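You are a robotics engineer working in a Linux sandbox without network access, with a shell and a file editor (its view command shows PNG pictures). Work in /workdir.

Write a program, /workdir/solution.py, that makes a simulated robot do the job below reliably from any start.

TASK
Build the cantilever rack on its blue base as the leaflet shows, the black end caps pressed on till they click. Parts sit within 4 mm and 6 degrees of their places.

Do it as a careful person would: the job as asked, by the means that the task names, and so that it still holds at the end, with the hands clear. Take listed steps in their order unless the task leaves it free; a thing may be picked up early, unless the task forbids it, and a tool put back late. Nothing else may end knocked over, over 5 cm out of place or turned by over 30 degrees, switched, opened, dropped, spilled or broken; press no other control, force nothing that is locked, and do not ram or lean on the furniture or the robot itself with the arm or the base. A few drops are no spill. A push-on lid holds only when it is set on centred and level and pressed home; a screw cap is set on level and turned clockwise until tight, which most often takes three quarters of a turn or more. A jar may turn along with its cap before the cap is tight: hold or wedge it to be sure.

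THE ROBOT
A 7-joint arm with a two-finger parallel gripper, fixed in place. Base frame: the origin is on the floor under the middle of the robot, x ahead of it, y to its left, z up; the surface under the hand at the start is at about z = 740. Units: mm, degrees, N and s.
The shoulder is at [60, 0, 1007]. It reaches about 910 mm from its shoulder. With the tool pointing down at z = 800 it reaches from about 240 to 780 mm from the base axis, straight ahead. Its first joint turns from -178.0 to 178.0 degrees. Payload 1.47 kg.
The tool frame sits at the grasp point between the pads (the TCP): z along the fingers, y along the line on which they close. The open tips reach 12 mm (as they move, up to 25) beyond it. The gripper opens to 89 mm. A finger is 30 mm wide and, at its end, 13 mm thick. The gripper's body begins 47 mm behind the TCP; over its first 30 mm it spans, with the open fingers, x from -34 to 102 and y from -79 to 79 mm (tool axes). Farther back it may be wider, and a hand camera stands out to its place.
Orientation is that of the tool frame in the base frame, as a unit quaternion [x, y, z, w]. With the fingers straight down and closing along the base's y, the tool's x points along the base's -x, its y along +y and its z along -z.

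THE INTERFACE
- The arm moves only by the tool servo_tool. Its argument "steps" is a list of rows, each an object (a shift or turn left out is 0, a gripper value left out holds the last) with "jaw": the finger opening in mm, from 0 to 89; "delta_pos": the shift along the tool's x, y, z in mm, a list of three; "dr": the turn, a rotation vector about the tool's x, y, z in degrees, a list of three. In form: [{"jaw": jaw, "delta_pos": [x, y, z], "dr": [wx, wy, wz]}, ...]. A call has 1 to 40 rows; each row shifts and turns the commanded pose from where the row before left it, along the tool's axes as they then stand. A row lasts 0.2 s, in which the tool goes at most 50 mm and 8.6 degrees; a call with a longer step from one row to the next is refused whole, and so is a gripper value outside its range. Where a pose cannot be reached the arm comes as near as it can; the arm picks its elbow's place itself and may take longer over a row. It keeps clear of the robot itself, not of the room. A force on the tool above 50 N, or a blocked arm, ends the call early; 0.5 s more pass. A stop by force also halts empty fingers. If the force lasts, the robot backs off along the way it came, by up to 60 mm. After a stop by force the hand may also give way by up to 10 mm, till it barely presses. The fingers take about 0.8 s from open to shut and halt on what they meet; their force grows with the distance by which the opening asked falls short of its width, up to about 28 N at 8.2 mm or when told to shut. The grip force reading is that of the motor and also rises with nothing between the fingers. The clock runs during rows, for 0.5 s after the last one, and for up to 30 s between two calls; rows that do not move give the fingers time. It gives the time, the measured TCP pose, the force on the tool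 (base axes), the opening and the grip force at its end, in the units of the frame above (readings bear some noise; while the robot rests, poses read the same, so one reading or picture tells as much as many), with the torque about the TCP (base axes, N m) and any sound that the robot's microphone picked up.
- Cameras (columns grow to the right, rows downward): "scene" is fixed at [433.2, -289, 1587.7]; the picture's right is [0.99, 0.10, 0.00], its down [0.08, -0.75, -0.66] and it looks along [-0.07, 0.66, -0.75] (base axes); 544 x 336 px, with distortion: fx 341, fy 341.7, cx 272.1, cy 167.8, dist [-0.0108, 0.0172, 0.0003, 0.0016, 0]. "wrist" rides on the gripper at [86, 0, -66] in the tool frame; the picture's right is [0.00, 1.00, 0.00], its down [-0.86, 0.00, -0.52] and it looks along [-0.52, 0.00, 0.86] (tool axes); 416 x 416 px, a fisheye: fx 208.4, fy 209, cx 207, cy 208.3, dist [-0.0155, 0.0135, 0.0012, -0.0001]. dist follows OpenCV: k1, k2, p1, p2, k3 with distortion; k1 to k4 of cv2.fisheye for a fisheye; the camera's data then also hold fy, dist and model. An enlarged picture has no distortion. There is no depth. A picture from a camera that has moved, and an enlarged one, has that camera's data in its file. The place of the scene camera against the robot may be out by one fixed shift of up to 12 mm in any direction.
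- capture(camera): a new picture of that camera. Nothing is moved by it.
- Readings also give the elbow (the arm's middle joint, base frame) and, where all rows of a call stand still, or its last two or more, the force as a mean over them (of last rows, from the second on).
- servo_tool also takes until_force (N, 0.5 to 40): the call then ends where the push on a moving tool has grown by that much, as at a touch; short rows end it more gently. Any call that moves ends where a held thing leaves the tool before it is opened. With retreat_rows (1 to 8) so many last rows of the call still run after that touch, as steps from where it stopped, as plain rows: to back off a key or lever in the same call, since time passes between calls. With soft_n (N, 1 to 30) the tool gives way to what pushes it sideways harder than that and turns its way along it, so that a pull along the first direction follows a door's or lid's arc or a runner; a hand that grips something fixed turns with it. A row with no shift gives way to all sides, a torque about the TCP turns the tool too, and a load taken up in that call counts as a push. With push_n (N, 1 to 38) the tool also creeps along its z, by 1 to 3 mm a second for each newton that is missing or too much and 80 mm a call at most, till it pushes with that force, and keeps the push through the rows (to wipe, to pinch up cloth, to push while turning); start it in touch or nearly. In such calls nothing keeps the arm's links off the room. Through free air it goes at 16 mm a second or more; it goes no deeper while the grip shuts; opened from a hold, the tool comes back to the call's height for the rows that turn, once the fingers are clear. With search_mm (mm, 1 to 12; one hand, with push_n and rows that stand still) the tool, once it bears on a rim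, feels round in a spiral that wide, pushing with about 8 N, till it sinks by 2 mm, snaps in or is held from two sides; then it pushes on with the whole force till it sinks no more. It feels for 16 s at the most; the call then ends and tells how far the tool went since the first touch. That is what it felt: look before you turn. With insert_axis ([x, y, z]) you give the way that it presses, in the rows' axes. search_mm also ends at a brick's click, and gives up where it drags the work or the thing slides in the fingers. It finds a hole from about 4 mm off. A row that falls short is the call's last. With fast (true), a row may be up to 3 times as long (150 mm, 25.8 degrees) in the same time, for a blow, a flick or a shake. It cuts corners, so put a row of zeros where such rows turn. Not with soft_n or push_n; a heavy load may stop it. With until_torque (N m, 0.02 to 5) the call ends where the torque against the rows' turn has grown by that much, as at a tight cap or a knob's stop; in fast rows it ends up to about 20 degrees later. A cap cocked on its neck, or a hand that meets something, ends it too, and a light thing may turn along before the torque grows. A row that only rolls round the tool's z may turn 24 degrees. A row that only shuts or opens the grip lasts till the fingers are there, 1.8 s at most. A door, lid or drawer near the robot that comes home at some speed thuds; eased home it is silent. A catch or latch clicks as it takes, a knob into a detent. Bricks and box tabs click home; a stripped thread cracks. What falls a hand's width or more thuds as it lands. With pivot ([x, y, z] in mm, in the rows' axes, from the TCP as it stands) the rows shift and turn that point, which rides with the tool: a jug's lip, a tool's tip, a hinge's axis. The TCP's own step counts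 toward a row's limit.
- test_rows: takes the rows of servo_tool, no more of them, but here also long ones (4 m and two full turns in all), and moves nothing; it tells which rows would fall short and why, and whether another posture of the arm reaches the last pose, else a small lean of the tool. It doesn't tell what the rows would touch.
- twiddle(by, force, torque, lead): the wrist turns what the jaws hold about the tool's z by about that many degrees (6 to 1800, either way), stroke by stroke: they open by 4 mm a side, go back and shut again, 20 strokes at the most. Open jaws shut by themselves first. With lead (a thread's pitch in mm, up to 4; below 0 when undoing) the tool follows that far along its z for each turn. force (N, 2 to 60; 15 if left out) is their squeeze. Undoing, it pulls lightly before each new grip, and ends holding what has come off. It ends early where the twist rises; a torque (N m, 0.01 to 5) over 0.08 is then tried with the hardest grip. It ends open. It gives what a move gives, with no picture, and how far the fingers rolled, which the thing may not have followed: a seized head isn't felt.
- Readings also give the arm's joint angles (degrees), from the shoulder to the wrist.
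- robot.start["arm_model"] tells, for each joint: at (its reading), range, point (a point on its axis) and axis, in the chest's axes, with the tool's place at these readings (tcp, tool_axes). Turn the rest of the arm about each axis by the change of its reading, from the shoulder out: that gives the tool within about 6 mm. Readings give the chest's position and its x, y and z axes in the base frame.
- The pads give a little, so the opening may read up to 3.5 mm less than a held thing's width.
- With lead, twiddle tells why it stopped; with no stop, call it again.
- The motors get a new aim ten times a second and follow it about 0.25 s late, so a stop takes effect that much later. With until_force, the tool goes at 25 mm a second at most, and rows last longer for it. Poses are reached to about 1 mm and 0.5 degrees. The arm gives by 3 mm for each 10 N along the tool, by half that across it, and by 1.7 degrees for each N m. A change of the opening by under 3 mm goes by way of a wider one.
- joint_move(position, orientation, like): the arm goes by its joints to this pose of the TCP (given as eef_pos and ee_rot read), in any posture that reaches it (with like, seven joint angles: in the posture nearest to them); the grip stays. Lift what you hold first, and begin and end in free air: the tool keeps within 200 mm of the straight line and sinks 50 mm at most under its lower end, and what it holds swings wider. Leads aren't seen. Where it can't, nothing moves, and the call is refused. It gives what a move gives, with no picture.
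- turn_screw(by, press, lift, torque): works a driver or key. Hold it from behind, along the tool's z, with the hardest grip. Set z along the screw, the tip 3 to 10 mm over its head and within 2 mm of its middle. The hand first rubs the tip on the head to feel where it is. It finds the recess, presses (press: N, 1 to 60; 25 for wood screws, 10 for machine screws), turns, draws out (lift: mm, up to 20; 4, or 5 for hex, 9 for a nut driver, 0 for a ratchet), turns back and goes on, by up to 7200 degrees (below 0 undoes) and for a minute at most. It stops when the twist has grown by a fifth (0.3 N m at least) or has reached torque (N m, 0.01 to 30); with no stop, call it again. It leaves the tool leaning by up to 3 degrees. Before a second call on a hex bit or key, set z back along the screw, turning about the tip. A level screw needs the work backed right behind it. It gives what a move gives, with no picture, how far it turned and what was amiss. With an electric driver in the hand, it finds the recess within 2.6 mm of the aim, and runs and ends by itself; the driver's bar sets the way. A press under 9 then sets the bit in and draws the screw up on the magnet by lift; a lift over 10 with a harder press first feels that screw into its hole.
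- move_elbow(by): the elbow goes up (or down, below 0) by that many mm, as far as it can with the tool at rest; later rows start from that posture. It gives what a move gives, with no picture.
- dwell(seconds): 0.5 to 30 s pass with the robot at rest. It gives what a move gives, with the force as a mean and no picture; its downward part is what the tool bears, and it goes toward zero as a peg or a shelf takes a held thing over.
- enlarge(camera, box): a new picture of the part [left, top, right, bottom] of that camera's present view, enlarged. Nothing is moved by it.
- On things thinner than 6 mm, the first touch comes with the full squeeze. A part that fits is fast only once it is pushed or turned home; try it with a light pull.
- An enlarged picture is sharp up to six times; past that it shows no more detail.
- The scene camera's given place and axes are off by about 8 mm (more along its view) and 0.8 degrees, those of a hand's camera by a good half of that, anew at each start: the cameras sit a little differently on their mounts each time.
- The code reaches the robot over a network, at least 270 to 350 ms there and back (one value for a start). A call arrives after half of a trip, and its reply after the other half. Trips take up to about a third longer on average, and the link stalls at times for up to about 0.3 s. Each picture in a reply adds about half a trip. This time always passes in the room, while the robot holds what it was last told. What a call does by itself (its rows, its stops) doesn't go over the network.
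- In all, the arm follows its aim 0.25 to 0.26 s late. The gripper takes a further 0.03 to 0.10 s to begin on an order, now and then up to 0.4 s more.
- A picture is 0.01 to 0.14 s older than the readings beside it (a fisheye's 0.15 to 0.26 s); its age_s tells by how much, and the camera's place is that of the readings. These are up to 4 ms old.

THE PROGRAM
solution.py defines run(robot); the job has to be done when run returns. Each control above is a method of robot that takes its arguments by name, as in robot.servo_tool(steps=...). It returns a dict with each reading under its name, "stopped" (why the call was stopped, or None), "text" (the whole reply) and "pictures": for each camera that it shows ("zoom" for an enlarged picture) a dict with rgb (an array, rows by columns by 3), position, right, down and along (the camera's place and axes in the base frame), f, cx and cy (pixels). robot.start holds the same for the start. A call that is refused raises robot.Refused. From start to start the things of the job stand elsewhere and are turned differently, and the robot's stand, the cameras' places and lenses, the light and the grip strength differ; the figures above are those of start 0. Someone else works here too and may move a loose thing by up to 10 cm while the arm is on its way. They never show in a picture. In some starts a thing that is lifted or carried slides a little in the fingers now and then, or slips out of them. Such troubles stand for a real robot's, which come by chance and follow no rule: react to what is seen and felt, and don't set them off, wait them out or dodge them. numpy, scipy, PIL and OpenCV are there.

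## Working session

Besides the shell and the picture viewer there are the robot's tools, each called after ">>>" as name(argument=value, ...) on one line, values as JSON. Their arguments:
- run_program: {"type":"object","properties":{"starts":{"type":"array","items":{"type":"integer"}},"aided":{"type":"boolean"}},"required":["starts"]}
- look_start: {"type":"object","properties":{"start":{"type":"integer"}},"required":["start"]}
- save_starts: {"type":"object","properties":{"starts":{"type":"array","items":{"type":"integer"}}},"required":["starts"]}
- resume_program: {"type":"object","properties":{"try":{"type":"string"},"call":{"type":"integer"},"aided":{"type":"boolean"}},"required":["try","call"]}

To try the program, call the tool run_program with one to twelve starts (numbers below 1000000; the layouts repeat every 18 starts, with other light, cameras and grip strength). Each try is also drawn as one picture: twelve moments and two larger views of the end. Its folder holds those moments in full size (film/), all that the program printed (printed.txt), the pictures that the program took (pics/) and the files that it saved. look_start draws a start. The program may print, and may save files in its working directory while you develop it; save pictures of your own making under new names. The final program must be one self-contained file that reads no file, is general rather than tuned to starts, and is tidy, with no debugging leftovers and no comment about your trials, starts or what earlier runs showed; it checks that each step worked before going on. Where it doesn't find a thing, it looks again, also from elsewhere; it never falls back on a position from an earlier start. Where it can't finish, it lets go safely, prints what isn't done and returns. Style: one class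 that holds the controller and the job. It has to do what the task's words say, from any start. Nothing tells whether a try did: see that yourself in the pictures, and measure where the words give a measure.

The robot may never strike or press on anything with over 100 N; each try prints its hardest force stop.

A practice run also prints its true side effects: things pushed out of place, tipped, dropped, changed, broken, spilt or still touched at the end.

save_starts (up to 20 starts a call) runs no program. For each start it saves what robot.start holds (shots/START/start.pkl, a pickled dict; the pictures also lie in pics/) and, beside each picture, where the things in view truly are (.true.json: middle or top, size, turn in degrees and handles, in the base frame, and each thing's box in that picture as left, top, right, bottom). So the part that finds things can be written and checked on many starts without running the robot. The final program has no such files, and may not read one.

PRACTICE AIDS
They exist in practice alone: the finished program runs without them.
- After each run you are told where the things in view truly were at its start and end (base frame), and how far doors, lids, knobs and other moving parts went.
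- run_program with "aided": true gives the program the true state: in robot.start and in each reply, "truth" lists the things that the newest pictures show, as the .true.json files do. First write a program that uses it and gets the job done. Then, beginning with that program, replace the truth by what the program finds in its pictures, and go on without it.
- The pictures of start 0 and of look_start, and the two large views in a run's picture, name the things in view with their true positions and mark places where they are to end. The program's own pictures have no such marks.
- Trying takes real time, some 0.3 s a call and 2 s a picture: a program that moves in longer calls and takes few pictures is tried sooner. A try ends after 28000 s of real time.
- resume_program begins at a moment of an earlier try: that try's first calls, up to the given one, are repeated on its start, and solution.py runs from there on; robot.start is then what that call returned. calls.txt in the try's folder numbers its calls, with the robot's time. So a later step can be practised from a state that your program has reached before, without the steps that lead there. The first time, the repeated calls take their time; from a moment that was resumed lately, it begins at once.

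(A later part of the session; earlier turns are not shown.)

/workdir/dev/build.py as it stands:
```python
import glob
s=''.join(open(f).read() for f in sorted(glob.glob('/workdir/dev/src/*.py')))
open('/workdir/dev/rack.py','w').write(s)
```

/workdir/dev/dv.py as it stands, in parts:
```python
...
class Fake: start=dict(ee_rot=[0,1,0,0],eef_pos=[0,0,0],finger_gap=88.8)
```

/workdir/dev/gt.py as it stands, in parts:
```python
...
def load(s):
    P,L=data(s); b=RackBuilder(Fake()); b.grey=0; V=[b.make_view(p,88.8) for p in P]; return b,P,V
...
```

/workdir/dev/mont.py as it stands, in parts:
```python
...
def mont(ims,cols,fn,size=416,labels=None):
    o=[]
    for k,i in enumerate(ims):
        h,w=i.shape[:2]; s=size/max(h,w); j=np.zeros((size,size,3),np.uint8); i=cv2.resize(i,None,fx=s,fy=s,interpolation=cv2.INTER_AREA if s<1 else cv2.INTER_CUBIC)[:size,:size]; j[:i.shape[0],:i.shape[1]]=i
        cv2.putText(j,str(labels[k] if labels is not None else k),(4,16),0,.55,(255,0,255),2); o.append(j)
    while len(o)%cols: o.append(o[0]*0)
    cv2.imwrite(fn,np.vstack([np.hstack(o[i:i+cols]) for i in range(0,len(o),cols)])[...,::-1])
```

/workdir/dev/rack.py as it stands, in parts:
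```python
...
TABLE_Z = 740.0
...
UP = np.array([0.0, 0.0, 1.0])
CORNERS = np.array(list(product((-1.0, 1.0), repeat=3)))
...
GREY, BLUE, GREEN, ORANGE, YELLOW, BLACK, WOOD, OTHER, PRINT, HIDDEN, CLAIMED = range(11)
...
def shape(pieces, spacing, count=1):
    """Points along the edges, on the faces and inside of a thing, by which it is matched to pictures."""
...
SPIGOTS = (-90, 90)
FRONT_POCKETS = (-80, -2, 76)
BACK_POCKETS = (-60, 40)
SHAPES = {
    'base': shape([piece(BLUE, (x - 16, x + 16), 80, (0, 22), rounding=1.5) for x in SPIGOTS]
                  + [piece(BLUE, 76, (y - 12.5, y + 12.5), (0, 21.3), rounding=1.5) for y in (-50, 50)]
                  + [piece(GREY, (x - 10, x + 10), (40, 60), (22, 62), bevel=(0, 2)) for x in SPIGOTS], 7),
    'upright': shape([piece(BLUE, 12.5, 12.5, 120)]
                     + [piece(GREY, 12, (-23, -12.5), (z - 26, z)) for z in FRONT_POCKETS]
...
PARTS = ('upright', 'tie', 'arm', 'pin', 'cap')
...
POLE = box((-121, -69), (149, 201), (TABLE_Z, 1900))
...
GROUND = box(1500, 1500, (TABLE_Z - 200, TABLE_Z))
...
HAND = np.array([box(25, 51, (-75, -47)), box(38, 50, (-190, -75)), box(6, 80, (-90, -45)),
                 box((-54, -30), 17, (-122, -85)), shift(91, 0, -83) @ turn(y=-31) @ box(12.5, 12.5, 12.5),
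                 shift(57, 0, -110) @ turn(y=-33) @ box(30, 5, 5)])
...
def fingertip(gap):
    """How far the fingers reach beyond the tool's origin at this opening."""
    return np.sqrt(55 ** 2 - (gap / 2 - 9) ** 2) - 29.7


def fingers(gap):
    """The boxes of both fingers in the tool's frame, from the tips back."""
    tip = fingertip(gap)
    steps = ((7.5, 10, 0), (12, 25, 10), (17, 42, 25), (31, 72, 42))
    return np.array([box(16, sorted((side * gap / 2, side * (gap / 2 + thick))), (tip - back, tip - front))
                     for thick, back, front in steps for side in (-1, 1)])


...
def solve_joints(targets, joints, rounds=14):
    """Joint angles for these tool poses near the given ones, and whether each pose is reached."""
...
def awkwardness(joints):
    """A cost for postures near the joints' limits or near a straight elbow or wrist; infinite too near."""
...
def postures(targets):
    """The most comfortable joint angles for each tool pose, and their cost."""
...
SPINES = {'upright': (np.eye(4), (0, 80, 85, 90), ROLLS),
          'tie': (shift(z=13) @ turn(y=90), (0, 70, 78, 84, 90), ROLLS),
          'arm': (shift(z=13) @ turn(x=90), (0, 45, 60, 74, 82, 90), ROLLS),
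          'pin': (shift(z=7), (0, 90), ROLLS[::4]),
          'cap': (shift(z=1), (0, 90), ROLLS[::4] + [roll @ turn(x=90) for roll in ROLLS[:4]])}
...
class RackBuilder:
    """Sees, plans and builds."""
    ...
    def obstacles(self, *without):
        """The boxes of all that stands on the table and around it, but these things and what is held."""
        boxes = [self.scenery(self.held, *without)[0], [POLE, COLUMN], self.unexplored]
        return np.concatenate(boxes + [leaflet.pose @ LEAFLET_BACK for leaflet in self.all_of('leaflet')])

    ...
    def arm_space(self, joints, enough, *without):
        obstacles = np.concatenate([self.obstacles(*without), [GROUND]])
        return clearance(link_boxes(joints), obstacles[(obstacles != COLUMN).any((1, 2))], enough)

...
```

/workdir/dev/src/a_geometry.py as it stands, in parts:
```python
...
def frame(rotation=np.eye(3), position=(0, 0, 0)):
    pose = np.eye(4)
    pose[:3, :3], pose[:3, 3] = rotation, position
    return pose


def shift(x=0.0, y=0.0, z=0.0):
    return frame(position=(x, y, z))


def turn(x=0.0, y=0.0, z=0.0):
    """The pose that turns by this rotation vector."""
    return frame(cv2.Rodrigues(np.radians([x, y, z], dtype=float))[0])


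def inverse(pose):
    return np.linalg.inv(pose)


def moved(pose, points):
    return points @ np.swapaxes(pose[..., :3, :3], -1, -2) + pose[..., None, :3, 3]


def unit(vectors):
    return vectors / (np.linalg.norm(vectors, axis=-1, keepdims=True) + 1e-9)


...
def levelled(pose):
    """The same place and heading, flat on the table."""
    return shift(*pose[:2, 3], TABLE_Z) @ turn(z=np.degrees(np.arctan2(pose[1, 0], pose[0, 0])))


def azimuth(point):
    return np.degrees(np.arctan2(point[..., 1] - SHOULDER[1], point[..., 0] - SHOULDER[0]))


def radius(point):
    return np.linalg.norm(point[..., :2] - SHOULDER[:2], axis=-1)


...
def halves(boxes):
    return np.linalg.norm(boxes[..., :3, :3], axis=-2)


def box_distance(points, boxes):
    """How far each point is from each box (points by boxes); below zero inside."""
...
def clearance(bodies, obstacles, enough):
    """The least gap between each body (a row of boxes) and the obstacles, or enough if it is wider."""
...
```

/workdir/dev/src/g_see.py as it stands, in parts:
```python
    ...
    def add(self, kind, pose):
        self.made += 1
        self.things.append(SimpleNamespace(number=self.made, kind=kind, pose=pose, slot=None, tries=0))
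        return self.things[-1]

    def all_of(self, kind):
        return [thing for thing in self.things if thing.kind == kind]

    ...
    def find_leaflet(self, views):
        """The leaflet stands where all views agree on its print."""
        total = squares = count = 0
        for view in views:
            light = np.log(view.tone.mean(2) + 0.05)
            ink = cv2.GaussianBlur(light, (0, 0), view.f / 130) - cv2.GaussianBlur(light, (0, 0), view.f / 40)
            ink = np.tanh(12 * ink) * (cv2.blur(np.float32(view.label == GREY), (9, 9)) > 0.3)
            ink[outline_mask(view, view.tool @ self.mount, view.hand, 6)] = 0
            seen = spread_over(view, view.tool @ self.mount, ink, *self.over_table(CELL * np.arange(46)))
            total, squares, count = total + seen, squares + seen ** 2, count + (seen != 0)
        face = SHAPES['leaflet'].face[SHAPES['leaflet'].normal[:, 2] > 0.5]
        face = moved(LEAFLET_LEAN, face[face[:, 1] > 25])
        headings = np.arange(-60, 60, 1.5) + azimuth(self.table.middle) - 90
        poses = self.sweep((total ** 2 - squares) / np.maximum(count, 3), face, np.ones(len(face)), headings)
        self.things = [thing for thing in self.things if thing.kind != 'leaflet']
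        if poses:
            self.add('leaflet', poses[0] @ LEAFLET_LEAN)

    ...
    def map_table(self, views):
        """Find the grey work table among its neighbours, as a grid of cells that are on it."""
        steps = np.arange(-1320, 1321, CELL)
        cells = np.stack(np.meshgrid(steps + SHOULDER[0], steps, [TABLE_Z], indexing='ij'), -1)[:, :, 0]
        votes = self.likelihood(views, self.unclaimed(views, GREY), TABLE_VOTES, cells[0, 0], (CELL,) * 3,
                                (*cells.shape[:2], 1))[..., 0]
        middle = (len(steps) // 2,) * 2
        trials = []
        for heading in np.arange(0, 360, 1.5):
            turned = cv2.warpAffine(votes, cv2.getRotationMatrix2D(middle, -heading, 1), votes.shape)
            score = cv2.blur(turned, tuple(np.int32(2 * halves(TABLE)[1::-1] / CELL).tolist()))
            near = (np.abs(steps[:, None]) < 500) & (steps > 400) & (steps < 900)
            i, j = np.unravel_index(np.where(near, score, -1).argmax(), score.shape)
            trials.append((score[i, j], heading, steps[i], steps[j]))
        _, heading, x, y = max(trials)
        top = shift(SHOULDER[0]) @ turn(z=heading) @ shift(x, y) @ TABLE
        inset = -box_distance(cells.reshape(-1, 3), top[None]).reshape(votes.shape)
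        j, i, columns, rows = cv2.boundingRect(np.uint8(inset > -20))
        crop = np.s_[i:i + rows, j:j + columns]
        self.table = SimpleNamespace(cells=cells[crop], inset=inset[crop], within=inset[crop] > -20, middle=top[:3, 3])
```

View /tmp/lay.png

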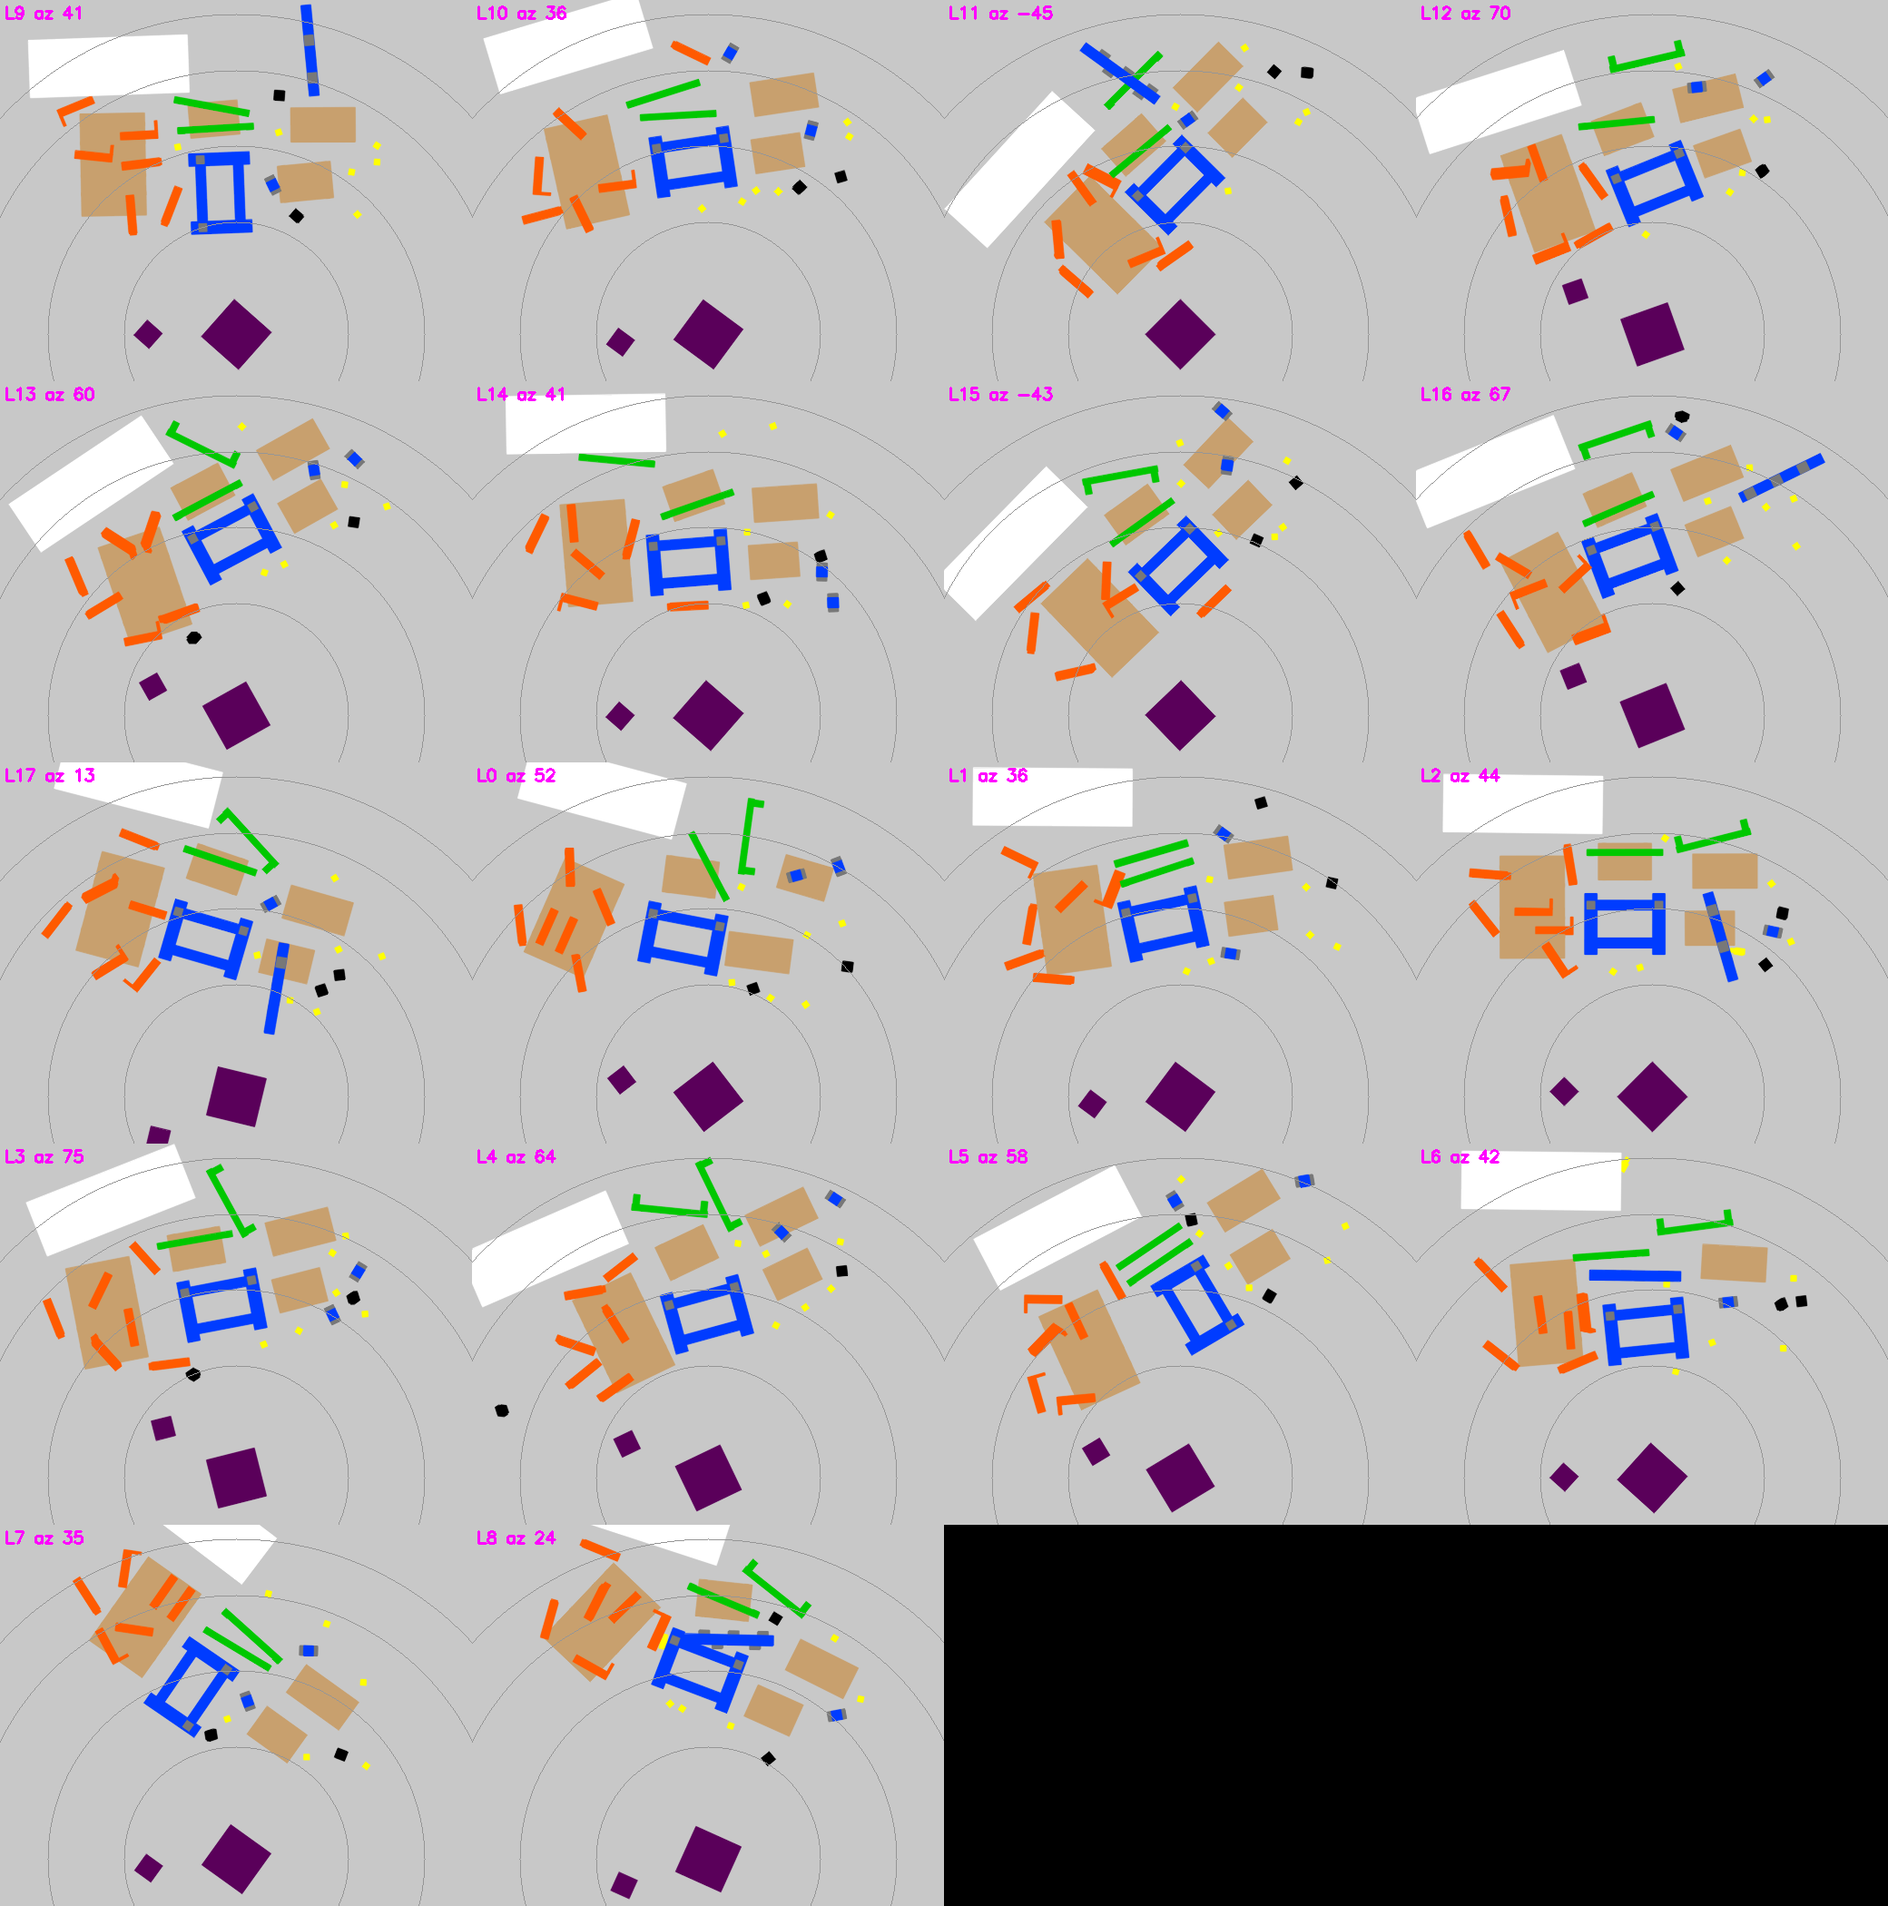

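```bash
cd /workdir/dev; export OMP_NUM_THREADS=1 OPENBLAS_NUM_THREADS=1
cat > src/e_grasps.py <<'EOF'


# ---------------------------------------------------------------- grasps, resting poses and places

PAD = np.array([(x, 0, z) for x in np.arange(-14, 15, 2.0) for z in np.arange(-12, 25, 2.0)])
PLAY = 9.0


def grasp_table(kind, spine, rolls, stops, weight):
    """Ways to grip a part across its main piece: the tool's pose in the part's frame, and a cost for each.

    The pads end at one of the stops along the spine, and either just short of the piece's far side or past it.
    """
    form = SHAPES[kind]
    half = halves(inverse(spine) @ form.boxes[0]) @ np.abs(spine[:3, 0])
    tip, poses = fingertip(2 * half), []
    for roll, angle, stop, deep, side in product(rolls, range(0, 360, 15), stops, (False, True), (0, 180)):
        across, along = np.round([np.sin(np.radians(angle)), np.cos(np.radians(angle))], 6)
        x = -8 * across if deep else np.sign(across) * (half - 3 - tip * abs(across) - 16 * abs(along))
        z = stop - np.sign(along) * (tip * abs(along) + 16 * abs(across))
        if across or not deep:
            poses.append(spine @ turn(z=roll) @ shift(x, 0, z) @ turn(y=angle) @ turn(z=side))
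    poses = np.array(poses)
    pads = moved(poses, PAD)
    touch = (np.abs(moved(inverse(form.boxes[0]), pads)) < 1).all(2)
    area = 4 * touch.sum(1) + 1e-6
    middle = 4 * np.einsum('np,npj->nj', touch, pads) / area[:, None]
    spread = 4 * (np.linalg.norm(pads - middle[:, None], axis=2) * touch).sum(1) / area + 1e-6
    cost = 120 / area + weight * np.linalg.norm(middle - form.centre, axis=1) / spread
    free = (clearance(poses[:, None] @ fingers(2 * half + 2), form.boxes, 1) > 0.5) & (area > 110)
    free &= clearance(poses[:, None] @ HAND, form.boxes, 6) > 5
    return SimpleNamespace(poses=poses[free], cost=cost[free], width=2 * half)


GRASPS = {'upright': grasp_table('upright', np.eye(4), (0, 90), (-95, -35, -10, 15, 35, 62, 82, 100), 0.1),
          'tie': grasp_table('tie', SPINES['tie'][0], (0, 90), range(-75, 76, 15), 0.15),
          'arm': grasp_table('arm', SPINES['arm'][0], (0, 90), range(-36, 37, 12), 0.1),
          'pin': grasp_table('pin', SPINES['pin'][0], (0,), (-15, -9.5, -4, 0, 9.5), 0.1),
          'cap': grasp_table('cap', shift(z=3.5), (0,), (-10, -4.2, 0, 4.2), 0.1)}
SYMMETRIES = {'pin': [turn(z=angle) for angle in range(0, 180, 15)], 'cap': [turn(), turn(z=90)]}

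# The ways in which each part can be set down, with a cost for those in which it stands less safely.
RESTS = {'upright': ((turn(), 0), (turn(y=90), 0), (turn(y=-90), 0)),
         'tie': ((turn(x=90), 0), (turn(x=-90), 0), (turn(y=90), 2), (turn(y=-90), 2)),
         'arm': ((turn(x=15.6), 0), (turn(x=-90), 0), (turn(y=90), 0), (turn(y=-90), 0)),
         'pin': ((turn(), 1), (turn(y=90), 1)),
         'cap': ((turn(), 0), (turn(y=90), 1))}

# How deep each part goes into its place, and from where it comes to the mouth of that place.
DEPTHS = {'upright': 40, 'tie': 26, 'arm': 26, 'pin': 14, 'cap': 7}
LEADS = {'upright': (0, 0, 30), 'tie': (0, 45, 15), 'arm': (0, -40, 0), 'pin': (0, 0, 25), 'cap': (0, 0, 25)}


def leaflet_steps():
    """The places in the rack, step by step. Each is given by its poses in the frames of what bears it."""
    def slot(kind, *seats):
        return SimpleNamespace(kind=kind, seats=seats, part=None, key=object())

    base = slot('base')
    posts = [slot('upright', (base, shift(x, 50, 142))) for x in SPIGOTS]
    steps = [[base], posts]
    steps += [[slot('tie', *[(post, shift(-x, 20.5, z - 5.5)) for post, x in zip(posts, SPIGOTS)])] for z in BACK_POCKETS]
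    for z in FRONT_POCKETS:
        arms = [slot('arm', (post, shift(0, -62, z - 3))) for post in posts]
        steps += [arms, [slot('pin', (arm, shift(0, -39, 28))) for arm in arms]]
    return steps + [[slot('cap', (post, shift(z=122.5))) for post in posts]]


def seat_of(slot):
    """The pose that a part has in this place."""
    poses = [bearer.part.pose @ seat for bearer, seat in slot.seats]
    if len(poses) == 1:
        return poses[0]
    mouths = [moved(pose, np.array([[x, -4.5, 0]]))[0] for pose, x in zip(poses, SPIGOTS)]
    along = unit(mouths[1] - mouths[0])
    back = unit(np.cross(poses[0][:3, 2] + poses[1][:3, 2], along))
    return frame(np.array([along, back, np.cross(along, back)]).T, np.mean(mouths, axis=0)) @ shift(y=4.5)


def way_in(kind, seat):
    """The shifts from its seat by which a part stands in the free air, at the mouth of its place, and home."""
    mouth = np.array([0, 0, DEPTHS[kind] + 3.0])
    return np.array([mouth + LEADS[kind], mouth, 0 * mouth]) @ seat[:3, :3].T


def displaced(poses, shifts):
    """Each pose shifted by each of its shifts (poses by shifts)."""
    result = np.repeat(poses[:, None], shifts.shape[1], axis=1)
    result[..., :3, 3] += shifts
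    return result


WAY_DOWN = np.array([60 * UP, 30 * UP, 0 * UP])


def standoff(tools):
    """Where the open hand stands before it goes in to a grasp, and after it has let go."""
    return shift(z=15) @ tools @ shift(z=-60)
EOF
cat > src/i_plan.py <<'EOF'

    # ------------------------------------------------------------ planning

    def loose(self, *kinds):
        return [thing for thing in self.things
                if thing.kind in (kinds or PARTS) and thing.slot is None and thing is not self.held]

    @staticmethod
    def site(pose, cost=0.0, way=WAY_DOWN, thing=None, slot=None):
        """A pose at which a part is taken or left, with the way by which the part comes there."""
        return SimpleNamespace(pose=pose, cost=cost, way=way, thing=thing, slot=slot)

    def is_clear(self, kind, pose, way, least, *without):
        """Whether a part has room on its way to this pose."""
        shifts = np.vstack([np.linspace(a, b, 5)[:-1] for a, b in zip(way, way[1:])])
        bodies = displaced(pose[None], shifts[None])[0][:, None] @ SHAPES[kind].boxes
        return clearance(bodies, self.obstacles(*without), least + 1).min() > least

    def sources(self, thing):
        """The sites at which a part can be taken: as it lies, or askew, so that the closing fingers turn it."""
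        kind, pose = thing.kind, thing.pose
        if kind == 'pin' and abs(pose[2, 2]) < 0.8:
            pose = pose @ turn(z=np.degrees(np.arctan2(pose[2, 1], pose[2, 0])))
        cost = 1.5 * thing.tries + 25 * (not self.is_clear(kind, pose, WAY_DOWN, -3, thing))
        sites = [self.site(pose @ same, cost, thing=thing) for same in SYMMETRIES.get(kind, [turn()])]
        middle = moved(pose, SHAPES[kind].boxes[:1, :3, 3])[0]
        if radius(middle) > 650 or thing.tries:
            outward = turn(z=azimuth(middle))[:3, 1]
            for twist in (-14 * outward, -26 * outward, 22 * UP, -22 * UP):
                askew = shift(*middle) @ turn(*twist) @ shift(*-middle) @ pose
                sites.append(self.site(askew, cost + np.linalg.norm(twist) / 2.5, thing=thing))
        return sites

    def goals(self, slots):
        sites = []
        for slot in slots:
            seat = seat_of(slot)
            if self.is_clear(slot.kind, seat, way_in(slot.kind, seat), -1, *self.rack()):
                sites += [self.site(seat @ same, way=way_in(slot.kind, seat), slot=slot)
                          for same in SYMMETRIES.get(slot.kind, [turn()])]
        return sites

    def rack(self):
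        return [thing for thing in self.things if thing.slot]

    def stations(self, kind):
        """Sites on free spots of the table at which a part can be set down."""
        form = SHAPES[kind]
        cells = self.table.cells[::3, ::3].reshape(-1, 3)
        boxes = self.obstacles()
        room = np.minimum(box_distance(cells, boxes).min(1), self.table.inset[::3, ::3].ravel() - 25)
        tall = moved(boxes, CORNERS)[:, :, 2].max(1) > TABLE_Z + 90
        merit = np.minimum(room, form.reach + 40) + 0.2 * np.minimum(box_distance(cells, boxes[tall]).min(1), 250)
        merit -= 0.4 * np.maximum(np.abs(radius(cells) - 460) - 70, 0)
        sites = []
        for _ in range(4):
            spot = cells[merit.argmax()]
            merit[np.linalg.norm(cells - spot, axis=1) < 130] = -np.inf
            for (rest, cost), heading in product(RESTS[kind], range(0, 360, 30)):
                pose = turn(z=azimuth(spot) + heading) @ rest
                pose[:3, 3] = spot - UP * moved(pose, form.vertices)[:, 2].min()
                sites.append(self.site(pose, cost))
        bodies = np.array([site.pose for site in sites])[:, None] @ form.boxes
        inset = -box_distance(moved(bodies, CORNERS).reshape(-1, 3), self.table.top[None]).reshape(len(sites), -1).min(1)
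        return [site for site, free, gap in zip(sites, clearance(bodies, boxes, 25), inset) if free > 20 and gap > 35]

    def access(self, kind, sites, grasps):
        """What it costs to have the hand at each site with its grasp, and the arm's posture there."""
        tools = np.array([site.pose for site in sites]) @ grasps
        cost, joints = np.zeros(len(sites)), np.zeros((len(sites), 7))
        ways = np.array([site.way for site in sites])
        back = standoff(tools)[:, :3, 3] - tools[:, :3, 3]
        inward = -40 * tools[:, :3, 2]
        shifts = np.stack([ways[:, 2], ways[:, 1] / 2, ways[:, 1], ways[:, :2].mean(1), ways[:, 0],
                           inward / 2, inward, back], axis=1)
        path = displaced(tools, shifts)
        width = GRASPS[kind].width
        for thing in {id(site.thing): site.thing for site in sites}.values():
            solid = np.concatenate([self.obstacles(thing), [GROUND]])
            todo = np.flatnonzero([site.thing is thing for site in sites])
            for body, least, enough, stages in ((fingers(width + PLAY), 1.2, 5, slice(1)), (HAND, 5, 20, slice(1)),
                                                (fingers(width + PLAY), 1.2, 4, slice(1, None)),
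                                                (HAND, 5, 15, slice(1, None))):
                bodies = path[todo, stages, None] @ body
                gap = clearance(bodies.reshape(len(todo), np.prod(bodies.shape[1:3]), 4, 4), solid, enough)
                cost[todo] += np.where(gap > least, ((enough - gap) / (enough - least)) ** 2, np.inf)
                todo = todo[gap > least]
        todo = np.flatnonzero(np.isfinite(cost))
        joints[todo], price = postures(tools[todo])
        cost[todo] += price / 2
        for stage in (0, 4, 7):
            todo = np.flatnonzero(np.isfinite(cost))
            there, reached = solve_joints(path[todo, stage], joints[todo], 5)
            reached &= (np.abs(there - joints[todo]).max(1, initial=0) < 50) & (self.arm_space(there, 15) > 12)
            cost[todo] += np.where(reached, awkwardness(there) / 6, np.inf)
        return cost, joints

    def plan(self, kind, sources, stations, goals):
        """The cheapest chain of moves that brings a part from the hand or from a source to a goal.

        A link of the chain is a site and a grasp. Links start with a guessed cost, and those on the most
        promising chains are worked out until a whole chain is known. Gives the links, each with its posture.
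        """
        table, sites = GRASPS[kind], sources + stations + goals
        if not goals or not (sources or self.held):
            return None
        grasps = np.concatenate([table.poses, [inverse(self.grip)]]) if self.held else table.poses
        poses = np.array([site.pose for site in sites])
        start, via, end = np.split(np.arange(len(sites)), np.cumsum([len(sources), len(stations)]))
        body = np.concatenate([fingers(table.width + PLAY)[:2], HAND[1:5]])
        corners = moved(grasps[:, None] @ body, CORNERS).reshape(len(grasps), -1, 3)
        lowest = np.array([(corners @ pose[2, :3]).min(1) + pose[2, 3] for pose in poses])
        slant = np.degrees(np.arccos(np.clip(-poses[:, 2, :3] @ grasps[:, :3, 2].T, -1, 1)))
        basic = np.array([site.cost for site in sites])[:, None] + np.r_[table.cost, 0][:len(grasps)] + (slant / 60) ** 2
        cost = np.where((lowest > TABLE_Z + 1.2) & (slant < 97), basic + 2.5, np.inf)
        known, joints = np.zeros(cost.shape, bool), {}
        while True:
            taken = np.r_[np.full(len(table.poses), np.inf), 0] if self.held else cost[start].min(0)
            before, after = [taken], [cost[end].min(0)]
            for reach in (before, after) * 3:
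                rest = (cost[via] + reach[-1]).min(1, keepdims=True) + 3
                reach.append(np.minimum(reach[-1], (cost[via] + rest).min(0, initial=np.inf)))
            through = cost.copy()
            through[start] += after[-1]
            through[end] += before[-1]
            through[via] += 3 + np.minimum(before[-1] + (cost[via] + after[-1]).min(1, keepdims=True),
                                           after[-1] + (cost[via] + before[-1]).min(1, keepdims=True))
            total = (before[-1] + after[0]).min()
            if np.isinf(total):
                return None
            if not (~known & (through < total + 1e-6)).any():
                break
            order = np.argsort(np.where(known, np.inf, through), axis=None)[:250 + known.sum() // 4]
            i, j = np.unravel_index(order[(~known & np.isfinite(through)).ravel()[order]], cost.shape)
            price, posture = self.access(kind, [sites[k] for k in i], grasps[j])
            cost[i, j], known[i, j] = basic[i, j] + price, True
            joints.update(zip(zip(i, j), posture))
        if self.held:
            j = len(grasps) - 1
            i = np.r_[via, end][through[np.r_[via, end], j].argmin()]
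        else:
            i, j = np.unravel_index(through[start].argmin(), cost[start].shape)
        return SimpleNamespace(site=sites[i], grasp=grasps[j], joints=joints[i, j], cost=total, checked=known.sum())
EOF
sed -i 's/within=inset\[crop\] > -20, middle=top\[:3, 3\])/within=inset[crop] > -20, top=top)/' src/g_see.py
sed -i 's/self.table.middle/self.table.top[:3, 3]/g' src/*.py
cat > t_plan.py <<'EOF'
from gt import *
import os
def tabled(s):
    b=RackBuilder(Fake()); th,b.mount,_=pickle.load(open(f'/workdir/dev/gt/{s}.pkl','rb'))
    f=f'/workdir/dev/gt/table{s}.pkl'
    if not os.path.exists(f):
        c,P,V=load(s); c.mount=b.mount; c.map_table(V); pickle.dump(c.table,open(f,'wb'))
    b.table=pickle.load(open(f,'rb')); b.unexplored=np.zeros((0,4,4))
    for k,p in th:
        if k=='cap': p=levelled(p)@shift(z=9.5)
        b.add(k,p)
    return b
def desc(m):
    T=m.site.pose@m.grasp
    return '%d°'%np.degrees(np.arccos(-T[2,2]))
def sim(s):
    b=tabled(s); steps=leaflet_steps(); steps[0][0].part=b.all_of('base')[0]; b.all_of('base')[0].slot=steps[0][0]; out=[]; t0=time.time(); n=0
    for step in steps[1:]:
        for _ in step:
            kind=step[0].kind; txt=kind[:3]+':'
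            for it in range(12):
                op=[x for x in step if x.part is None]
                src=[] if b.held else [x for t in b.loose(kind) for x in b.sources(t)]
                m=b.plan(kind,src,b.stations(kind),b.goals(op))
                if m is None:
                    txt+=' FAIL(%d,%d)'%(len(src),len(b.goals(op)))
                    t=b.held or (b.loose(kind)+[b.add(kind,np.eye(4))])[0]; txt+=str(t.pose[:3,3].astype(int)); b.things=[x for x in b.things if x is t or x.pose[2,3]>1]; b.held=None; t.slot=op[0]; op[0].part=t; t.pose=seat_of(op[0]); break
                if it==0: txt+='[%.0f]'%m.cost
                txt+=' '+desc(m)
                if b.held:
                    t=b.held; t.pose=m.site.pose; b.held=None
                    if m.site.slot: t.slot=m.site.slot; t.slot.part=t; break
                    txt+=' |'; n+=1
                else: b.held=m.site.thing; b.grip=inverse(m.grasp)
            out.append(txt)
    print('L%d %.0fs regrasps %d '%(s%18,time.time()-t0,n),'; '.join(o for o in out if VERB or 'FAIL' in o or float(o.split('[')[1].split(']')[0])>LIM),flush=True)
VERB=os.environ.get('V'); LIM=float(os.environ.get('LIM',22))
if __name__=='__main__':
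    from multiprocessing import Pool
    print({k:len(g.poses) for k,g in GRASPS.items()})
    with Pool(2) as p: p.map(sim,list(map(int,sys.argv[1:])),1)
EOF
python3 build.py; time V=1 python3 t_plan.py 54 55
```

```text
{'upright': 567, 'tie': 1198, 'arm': 964, 'pin': 170, 'cap': 102}
L0 24s regrasps 1  upr:[2] 0° 0°; upr:[2] 14° 15°; tie: FAIL(6,1)[432 482 762]; tie:[11] 0° 0° | 59° 89°; arm:[2] 14° 15°; arm:[2] 14° 15°; pin:[1] 0° 0°; pin:[1] 0° 0°; arm:[1] 14° 15°; arm:[2] 4° 15°; pin:[1] 0° 0°; pin:[2] 14° 15°; arm:[1] 0° 14°; arm:[1] 15° 14°; pin:[2] 14° 14°; pin:[2] 15° 15°; cap:[1] 0° 0°; cap:[1] 15° 14°
L1 32s regrasps 2  upr:[2] 0° 0°; upr:[2] 15° 15°; tie: FAIL(2,1)[498 405 761]; tie:[13] 45° 45° | 74° 15°; arm:[1] 13° 14°; arm:[5] 31° 14°; pin:[1] 0° 0°; pin:[1] 0° 0°; arm:[2] 30° 14°; arm:[3] 30° 14°; pin:[1] 0° 0°; pin:[2] 0° 0°; arm:[7] 14° 14° | 0° 90°; arm: FAIL(1,1)[390 482 759]; pin:[2] 14° 15°; pin:[2] 29° 29°; cap:[1] 0° 0°; cap:[14] 60° 59°
real	0m38.432s
user	0m55.726s
sys	0m0.776s
```

```bash
cd /workdir/dev; export OMP_NUM_THREADS=1 OPENBLAS_NUM_THREADS=1
cat > t1.py <<'EOF'
from t_plan import *
b=tabled(54); steps=leaflet_steps(); steps[0][0].part=b.all_of('base')[0]; b.all_of('base')[0].slot=steps[0][0]
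def put(sl):
    t=b.loose(sl.kind)[0]; t.slot=sl; sl.part=t; t.pose=seat_of(sl)
def show(kind,site,n=10):
    G=GRASPS[kind]; c,J=b.access(kind,[site]*len(G.poses),G.poses); c=c+G.cost
    print(kind,np.isfinite(c).sum())
    for k in np.argsort(c)[:n]:
        if np.isfinite(c[k]): print('  %.1f q%.1f'%(c[k],G.cost[k]),'tcp',G.poses[k][:3,3].round(0),'z',G.poses[k][:3,2],'x',G.poses[k][:3,0],J[k].round())
for sl in steps[1]: put(sl)
show('tie',b.goals(steps[2])[0]); 
for t in b.loose('tie'): print(t.pose[2,:3]); show('tie',b.sources(t)[0],3)
put(steps[2][0]); put(steps[3][0])
show('arm',b.goals(steps[4])[0],16)
EOF
python3 t1.py
```

```text
tie 0
[-0.03 -0.    1.  ]
tie 29
  0.6 q0.4 tcp [-0.  0. 34.] z [ 0.  0. -1.] x [1. 0. 0.] [ 53.  39.   0.  90.  -1.  52. -27.]
  0.7 q0.6 tcp [ 7.  0. 37.] z [-0.26  0.   -0.97] x [ 0.97  0.   -0.26] [ 55.  53.   0.  64.  -7.  78. -22.]
  0.8 q0.6 tcp [-15.   0.  34.] z [ 0.  0. -1.] x [1. 0. 0.] [ 52.  37.   0.  94.  -1.  50. -27.]
[ 0.01  1.   -0.01]
tie 7
  0.9 q0.6 tcp [15. 21. 13.] z [-0. -1.  0.] x [-1.  0.  0.] [44. 57.  0. 64. -1. 60.  0.]
  1.2 q0.9 tcp [30. 21. 13.] z [-0. -1.  0.] x [-1.  0.  0.] [44. 53.  0. 71. -1. 56.  0.]
  1.3 q1.0 tcp [-23.  24.  13.] z [-0.26 -0.97  0.  ] x [-0.97  0.26  0.  ] [44. 53. -0. 75. -1. 37.  0.]
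arm 61
  0.3 q0.3 tcp [  0. -10.  21.] z [-0.    0.26 -0.97] x [-0.   -0.97 -0.26] [  74.    4.    0.  144.  -23.   21. -126.]
  0.4 q0.4 tcp [  0. -22.  21.] z [-0.    0.26 -0.97] x [-0.   -0.97 -0.26] [  75.    3.    0.  146.  -24.   21. -125.]
  0.5 q0.4 tcp [  0. -10.  35.] z [-0.    0.26 -0.97] x [-0.   -0.97 -0.26] [  75.    2.    0.  144.  -21.   23. -128.]
  0.6 q0.5 tcp [  0. -34.  21.] z [-0.    0.26 -0.97] x [-0.   -0.97 -0.26] [  76.    1.    0.  148.  -25.   21. -123.]
  0.6 q0.6 tcp [  0. -22.  35.] z [-0.    0.26 -0.97] x [-0.   -0.97 -0.26] [  76.    0.    0.  145.  -22.   23. -127.]
  0.6 q0.2 tcp [ 0. -3. 20.] z [-0.    0.5  -0.87] x [-0.   -0.87 -0.5 ] [ 72.   5.  -0. 145. -74.  15. -79.]
  0.7 q0.7 tcp [  0. -36.  21.] z [-0.  0. -1.] x [-0. -1. -0.] [  75.    5.    0.  138.   -0.   37. -146.]
  0.7 q0.2 tcp [ 0. -5. 19.] z [-0.    0.71 -0.71] x [-0.   -0.71 -0.71] [  79.    5.   -0.  146. -109.   27.  -40.]
  0.7 q0.2 tcp [ 0. -5. 19.] z [-0.    0.71 -0.71] x [-0.    0.71  0.71] [  79.    5.   -0.  146. -109.   27.  140.]
  0.7 q0.7 tcp [  0. -36.  31.] z [-0.  0. -1.] x [-0. -1. -0.] [  75.    4.    0.  137.   -0.   39. -146.]
  0.7 q0.3 tcp [  0. -15.  20.] z [-0.    0.5  -0.87] x [-0.   -0.87 -0.5 ] [ 73.   3.  -0. 147. -75.  16. -78.]
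  0.7 q0.7 tcp [  0. -34.  35.] z [-0.    0.26 -0.97] x [-0.   -0.97 -0.26] [  77.   -1.    0.  147.  -22.   23. -125.]
  0.7 q0.2 tcp [ 0.  7. 19.] z [-0.    0.71 -0.71] x [-0.   -0.71 -0.71] [  77.    6.   -0.  144. -110.   26.  -41.]
  0.8 q0.3 tcp [ 0.  9. 20.] z [-0.    0.5  -0.87] x [-0.   -0.87 -0.5 ] [ 71.   6.  -0. 143. -74.  15. -81.]
  0.8 q0.5 tcp [ 0. -3. 36.] z [-0.    0.5  -0.87] x [-0.   -0.87 -0.5 ] [ 73.   2.   0. 146. -68.  16. -86.]
  0.8 q0.4 tcp [  0. -27.  20.] z [-0.    0.5  -0.87] x [-0.   -0.87 -0.5 ] [ 74.   1.   0. 148. -75.  16. -77.]
```

```bash
cd /workdir/dev; export OMP_NUM_THREADS=1 OPENBLAS_NUM_THREADS=1
python3 - <<'EOF'
import re
p='src/e_grasps.py'; s=open(p).read()
s=s.replace("range(-75, 76, 15), 0.15)","np.arange(-4, 5) * 17.9, 0.15)")
open(p,'w').write(s)
p='src/i_plan.py'; s=open(p).read()
s=s.replace("(HAND, 5, 20, slice(1))","(HAND, 2, 20, slice(1))").replace("(HAND, 5, 15, slice(1, None))","(HAND, 2, 15, slice(1, None))")
s=s.replace("((enough - gap) / (enough - least)) ** 2, np.inf)","enough / 8 * ((enough - gap) / (enough - least)) ** 2, np.inf)")
open(p,'w').write(s)
EOF
python3 build.py; python3 t1.py | head -12; time LIM=20 python3 t_plan.py $(seq 45 62)
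```

```text
tie 6
  4.7 q0.9 tcp [36.  0. 21.] z [ 0.  0. -1.] x [1. 0. 0.] [ 55.  13.   0. 124.   0.  43. 103.]
  4.7 q0.9 tcp [-36.   0.  21.] z [ 0.  0. -1.] x [-1.  0. -0.] [ 63.  16.   0. 119.  -0.  45. -69.]
  4.8 q1.0 tcp [36.  0. 34.] z [ 0.  0. -1.] x [1. 0. 0.] [ 55.  11.   0. 124.   0.  45. 103.]
  4.8 q1.0 tcp [-36.   0.  34.] z [ 0.  0. -1.] x [-1.  0. -0.] [ 63.  15.   0. 119.  -0.  46. -69.]
  4.8 q1.5 tcp [64. 17. 13.] z [-0.97 -0.26 -0.  ] x [ 0.26 -0.97  0.  ] [ 23.  57.   0.  87.  62. 109. 122.]
  4.8 q1.5 tcp [64. 17. 13.] z [-0.97 -0.26 -0.  ] x [-0.26  0.97  0.  ] [ 23.  57.   0.  87.  62. 109. -58.]
[-0.03 -0.    1.  ]
tie 23
  0.5 q0.4 tcp [-0.  0. 34.] z [ 0.  0. -1.] x [1. 0. 0.] [ 53.  39.   0.  90.  -1.  52. -27.]
  0.7 q0.6 tcp [ 4.  0. 37.] z [-0.26  0.   -0.97] x [ 0.97  0.   -0.26] [ 55.  52.   0.  65.  -7.  77. -22.]
  0.8 q0.7 tcp [18.  0. 34.] z [ 0.  0. -1.] x [1. 0. 0.] [ 53.  42.   0.  85.  -1.  54. -26.]
{'upright': 567, 'tie': 992, 'arm': 964, 'pin': 170, 'cap': 102}
L10 16s regrasps 2  arm: FAIL(1,1)[241 436 758]
L9 30s regrasps 4  arm: FAIL(6,2)[222 706 750]; arm: FAIL(1,1)[292 551 758]
L11 18s regrasps 2  tie:[21] 15° 75° | 90° 0°; arm: FAIL(1,1)[ 497 -137  759]
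L12 18s regrasps 1  tie: FAIL(5,1)[289 699 747]; arm: FAIL(3,1)[-120  304  756]; arm: FAIL(2,2)[-148  537  758]; arm: FAIL(1,1)[-195  422  750]; cap: FAIL(0,2)[0 0 0]
L13 40s regrasps 2  tie:[22] 30° 59° | 89° 0°; tie:[25] 0° 90° | 59° 30°; arm: FAIL(5,1)[-52 311 758]; arm: FAIL(4,2)[ 59 310 754]; arm: FAIL(3,1)[ 11 548 761]; pin: FAIL(16,12)[446 660 759]
L14 26s regrasps 3  tie:[21] 15° 75° | 75° 15°; arm: FAIL(1,1)[275 461 754]
L15 25s regrasps 2  pin: FAIL(16,12)[ 582 -499  759]
L16 35s regrasps 4  tie:[21] 44° 45° | 90° 0°; tie: FAIL(5,1)[246 710 747]; arm:[22] 52° 45° | 29° 60° | 75° 14°; arm: FAIL(4,2)[-202  351  749]; arm: FAIL(3,1)[-119  419  759]; arm: FAIL(2,2)[  3 427 758]; arm: FAIL(1,1)[-206  582  750]; cap: FAIL(6,2)[429 703 749]
L17 15s regrasps 2  arm: FAIL(1,1)[485 344 771]
L0 16s regrasps 1  
L1 22s regrasps 3  arm: FAIL(1,1)[390 482 759]
L2 29s regrasps 4  arm: FAIL(2,2)[192 577 759]; arm: FAIL(1,1)[196 503 759]; pin: FAIL(12,12)[491 114 754]
L3 39s regrasps 3  tie: FAIL(5,1)[228 715 747]; arm: FAIL(3,1)[-192  408  762]; arm: FAIL(2,2)[-304  527  750]; arm: FAIL(1,1)[-166  569  773]
L4 41s regrasps 3  tie:[29] 14° 75° | 89° 0°; tie: FAIL(5,1)[411 664 746]; cap: FAIL(2,2)[-353  398  749]
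L5 19s regrasps 0  arm: FAIL(1,1)[-54 490 757]; pin: FAIL(16,12)[471 675 759]
L6 21s regrasps 2  arm: FAIL(1,1)[266 422 753]; pin: FAIL(16,12)[626 612 747]
L7 23s regrasps 4  arm: FAIL(5,1)[519 676 750]
L8 24s regrasps 2  upr: FAIL(1,1)[610 192 764]; arm: FAIL(6,2)[688 598 750]; arm: FAIL(1,1)[554 378 753]; pin: FAIL(12,12)[537 343 746]
real	4m22.715s
user	7m35.201s
sys	0m6.382s
```

```bash
cd /workdir/dev; export OMP_NUM_THREADS=1 OPENBLAS_NUM_THREADS=1
python3 - <<'EOF'
p='src/i_plan.py'; s=open(p).read()
s=s.replace("""                askew = shift(*middle) @ turn(*twist) @ shift(*-middle) @ pose
""","""                askew = shift(*middle + UP * np.hypot(*twist[:2]) / 3) @ turn(*twist) @ shift(*-middle) @ pose
""")
open(p,'w').write(s)
EOF
python3 build.py
cat > t2.py <<'EOF'
from t_plan import *
def why(b,t):
    kind=t.kind; G=GRASPS[kind]; solid=np.concatenate([b.obstacles(t),[GROUND]]); res=[]
    for site in b.sources(t):
        T=site.pose@G.poses; f=clearance(T[:,None]@fingers(G.width+PLAY),solid,5)>1.2; h=f&(clearance(T[:,None]@HAND,solid,5)>2)
        ik=h.copy(); ik[h]=np.isfinite(postures(T[h])[1]) if h.any() else []
        c=b.access(kind,[site]*len(T),G.poses)[0]
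        res.append((f.sum(),h.sum(),ik.sum(),np.isfinite(c).sum()))
    return np.array(res)
def picture(b,t,R=130,sz=260):
    im=np.full((sz,sz,3),200,np.uint8); M=turn(z=-azimuth(t.pose[:3,3]))@shift(*-t.pose[:3,3])
    B=[(x.pose@bx,c) for x in b.things for bx,c in zip(SHAPES[x.kind].boxes,SHAPES[x.kind].colours)]+[(POLE,OTHER)]
    for bx,c in sorted(B,key=lambda x:moved(x[0],CORNERS)[:,2].max()):
        q=moved(M@bx,CORNERS); u=cv2.convexHull((np.c_[sz/2-q[:,1]*sz/2/R,sz/2-q[:,0]*sz/2/R]*8).astype(np.int32))
        cv2.fillConvexPoly(im,u,PAL[c].tolist() if c else (120,120,120),cv2.LINE_AA,3); cv2.polylines(im,[u],True,(60,60,60),1,cv2.LINE_AA,3)
    return im
def job(s):
    b=tabled(s); out=[]
    for kind in PARTS:
        # earlier kinds are taken away
        for t in b.loose(kind):
            if t.pose[2,3]>900 or radius(t.pose[:3,3])>950: continue
            r=why(b,t)
            if r[:,3].sum()<4: out.append((picture(b,t),'L%d r%d %s'%(s%18,radius(t.pose[:3,3]),r.sum(0).tolist()))); print(out[-1][1],kind,t.pose[:3,3].round(),t.pose[2,:3],flush=True)
        if kind in('upright','tie'): b.things=[x for x in b.things if x.kind!=kind]
    return out
if __name__=='__main__':
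    from multiprocessing import Pool
    with Pool(2) as p: o=sum(p.map(job,range(45,63),1),[])
    mont([a for a,b in o],6,'/tmp/m.png',260,[b for a,b in o])
EOF
time python3 t2.py
```

```text
L10 r472 [0, 0, 0, 0] arm [242. 436. 759.] [-1.  0.  0.]
L9 r598 [0, 0, 0, 0] arm [292. 552. 759.] [-1.   -0.01  0.  ]
L11 r458 [0, 0, 0, 0] arm [ 497. -138.  760.] [ 0.87  0.   -0.5 ]
L12 r354 [0, 0, 0, 0] arm [-120.  305.  756.] [-0.96 -0.   -0.28]
L12 r576 [0, 0, 0, 0] arm [-148.  538.  758.] [-0.67  0.26  0.7 ]
L12 r494 [184, 144, 141, 0] arm [-195.  423.  750.] [0.05 0.27 0.96]
L16 r438 [214, 123, 122, 0] arm [-202.  351.  750.] [0.02 0.27 0.96]
L16 r455 [0, 0, 0, 0] arm [-119.  419.  759.] [-1. -0.  0.]
L16 r640 [152, 83, 58, 0] arm [-207.  582.  750.] [0.04 0.27 0.96]
L1 r584 [0, 0, 0, 0] arm [390. 482. 760.] [ 0.87 -0.01 -0.48]
L2 r592 [0, 0, 0, 0] arm [193. 577. 759.] [-1.  0.  0.]
L2 r522 [0, 0, 0, 0] arm [197. 504. 759.] [-1.  0.  0.]
L3 r480 [136, 105, 100, 0] arm [-193.  408.  763.] [0.19 0.41 0.89]
L3 r641 [196, 151, 117, 0] arm [-304.  528.  750.] [0.02 0.27 0.96]
L2 r446 [4, 3, 3, 3] pin [491. 114. 754.] [-0.88 -0.2  -0.44]
L3 r613 [148, 122, 101, 0] arm [-167.  570.  774.] [ 0.01 -0.    1.  ]
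L5 r503 [16, 6, 0, 0] arm [-54. 490. 758.] [0.71 0.25 0.66]
L4 r574 [124, 68, 62, 0] cap [-354.  398.  750.] [0. 0. 1.]
L6 r470 [0, 0, 0, 0] arm [267. 422. 753.] [-0.48  0.23  0.85]
L6 r834 [0, 0, 0, 0] pin [627. 612. 747.] [-0.47  0.88  0.  ]
L8 r867 [958, 686, 3, 3] arm [689. 598. 750.] [-0.01  0.27  0.96]
L8 r623 [0, 0, 0, 0] arm [555. 379. 754.] [-0.99 -0.01 -0.17]
L8 r587 [0, 0, 0, 0] pin [537. 344. 747.] [-0.91  0.41 -0.  ]
real	2m53.956s
user	5m17.885s
sys	0m0.659s
```

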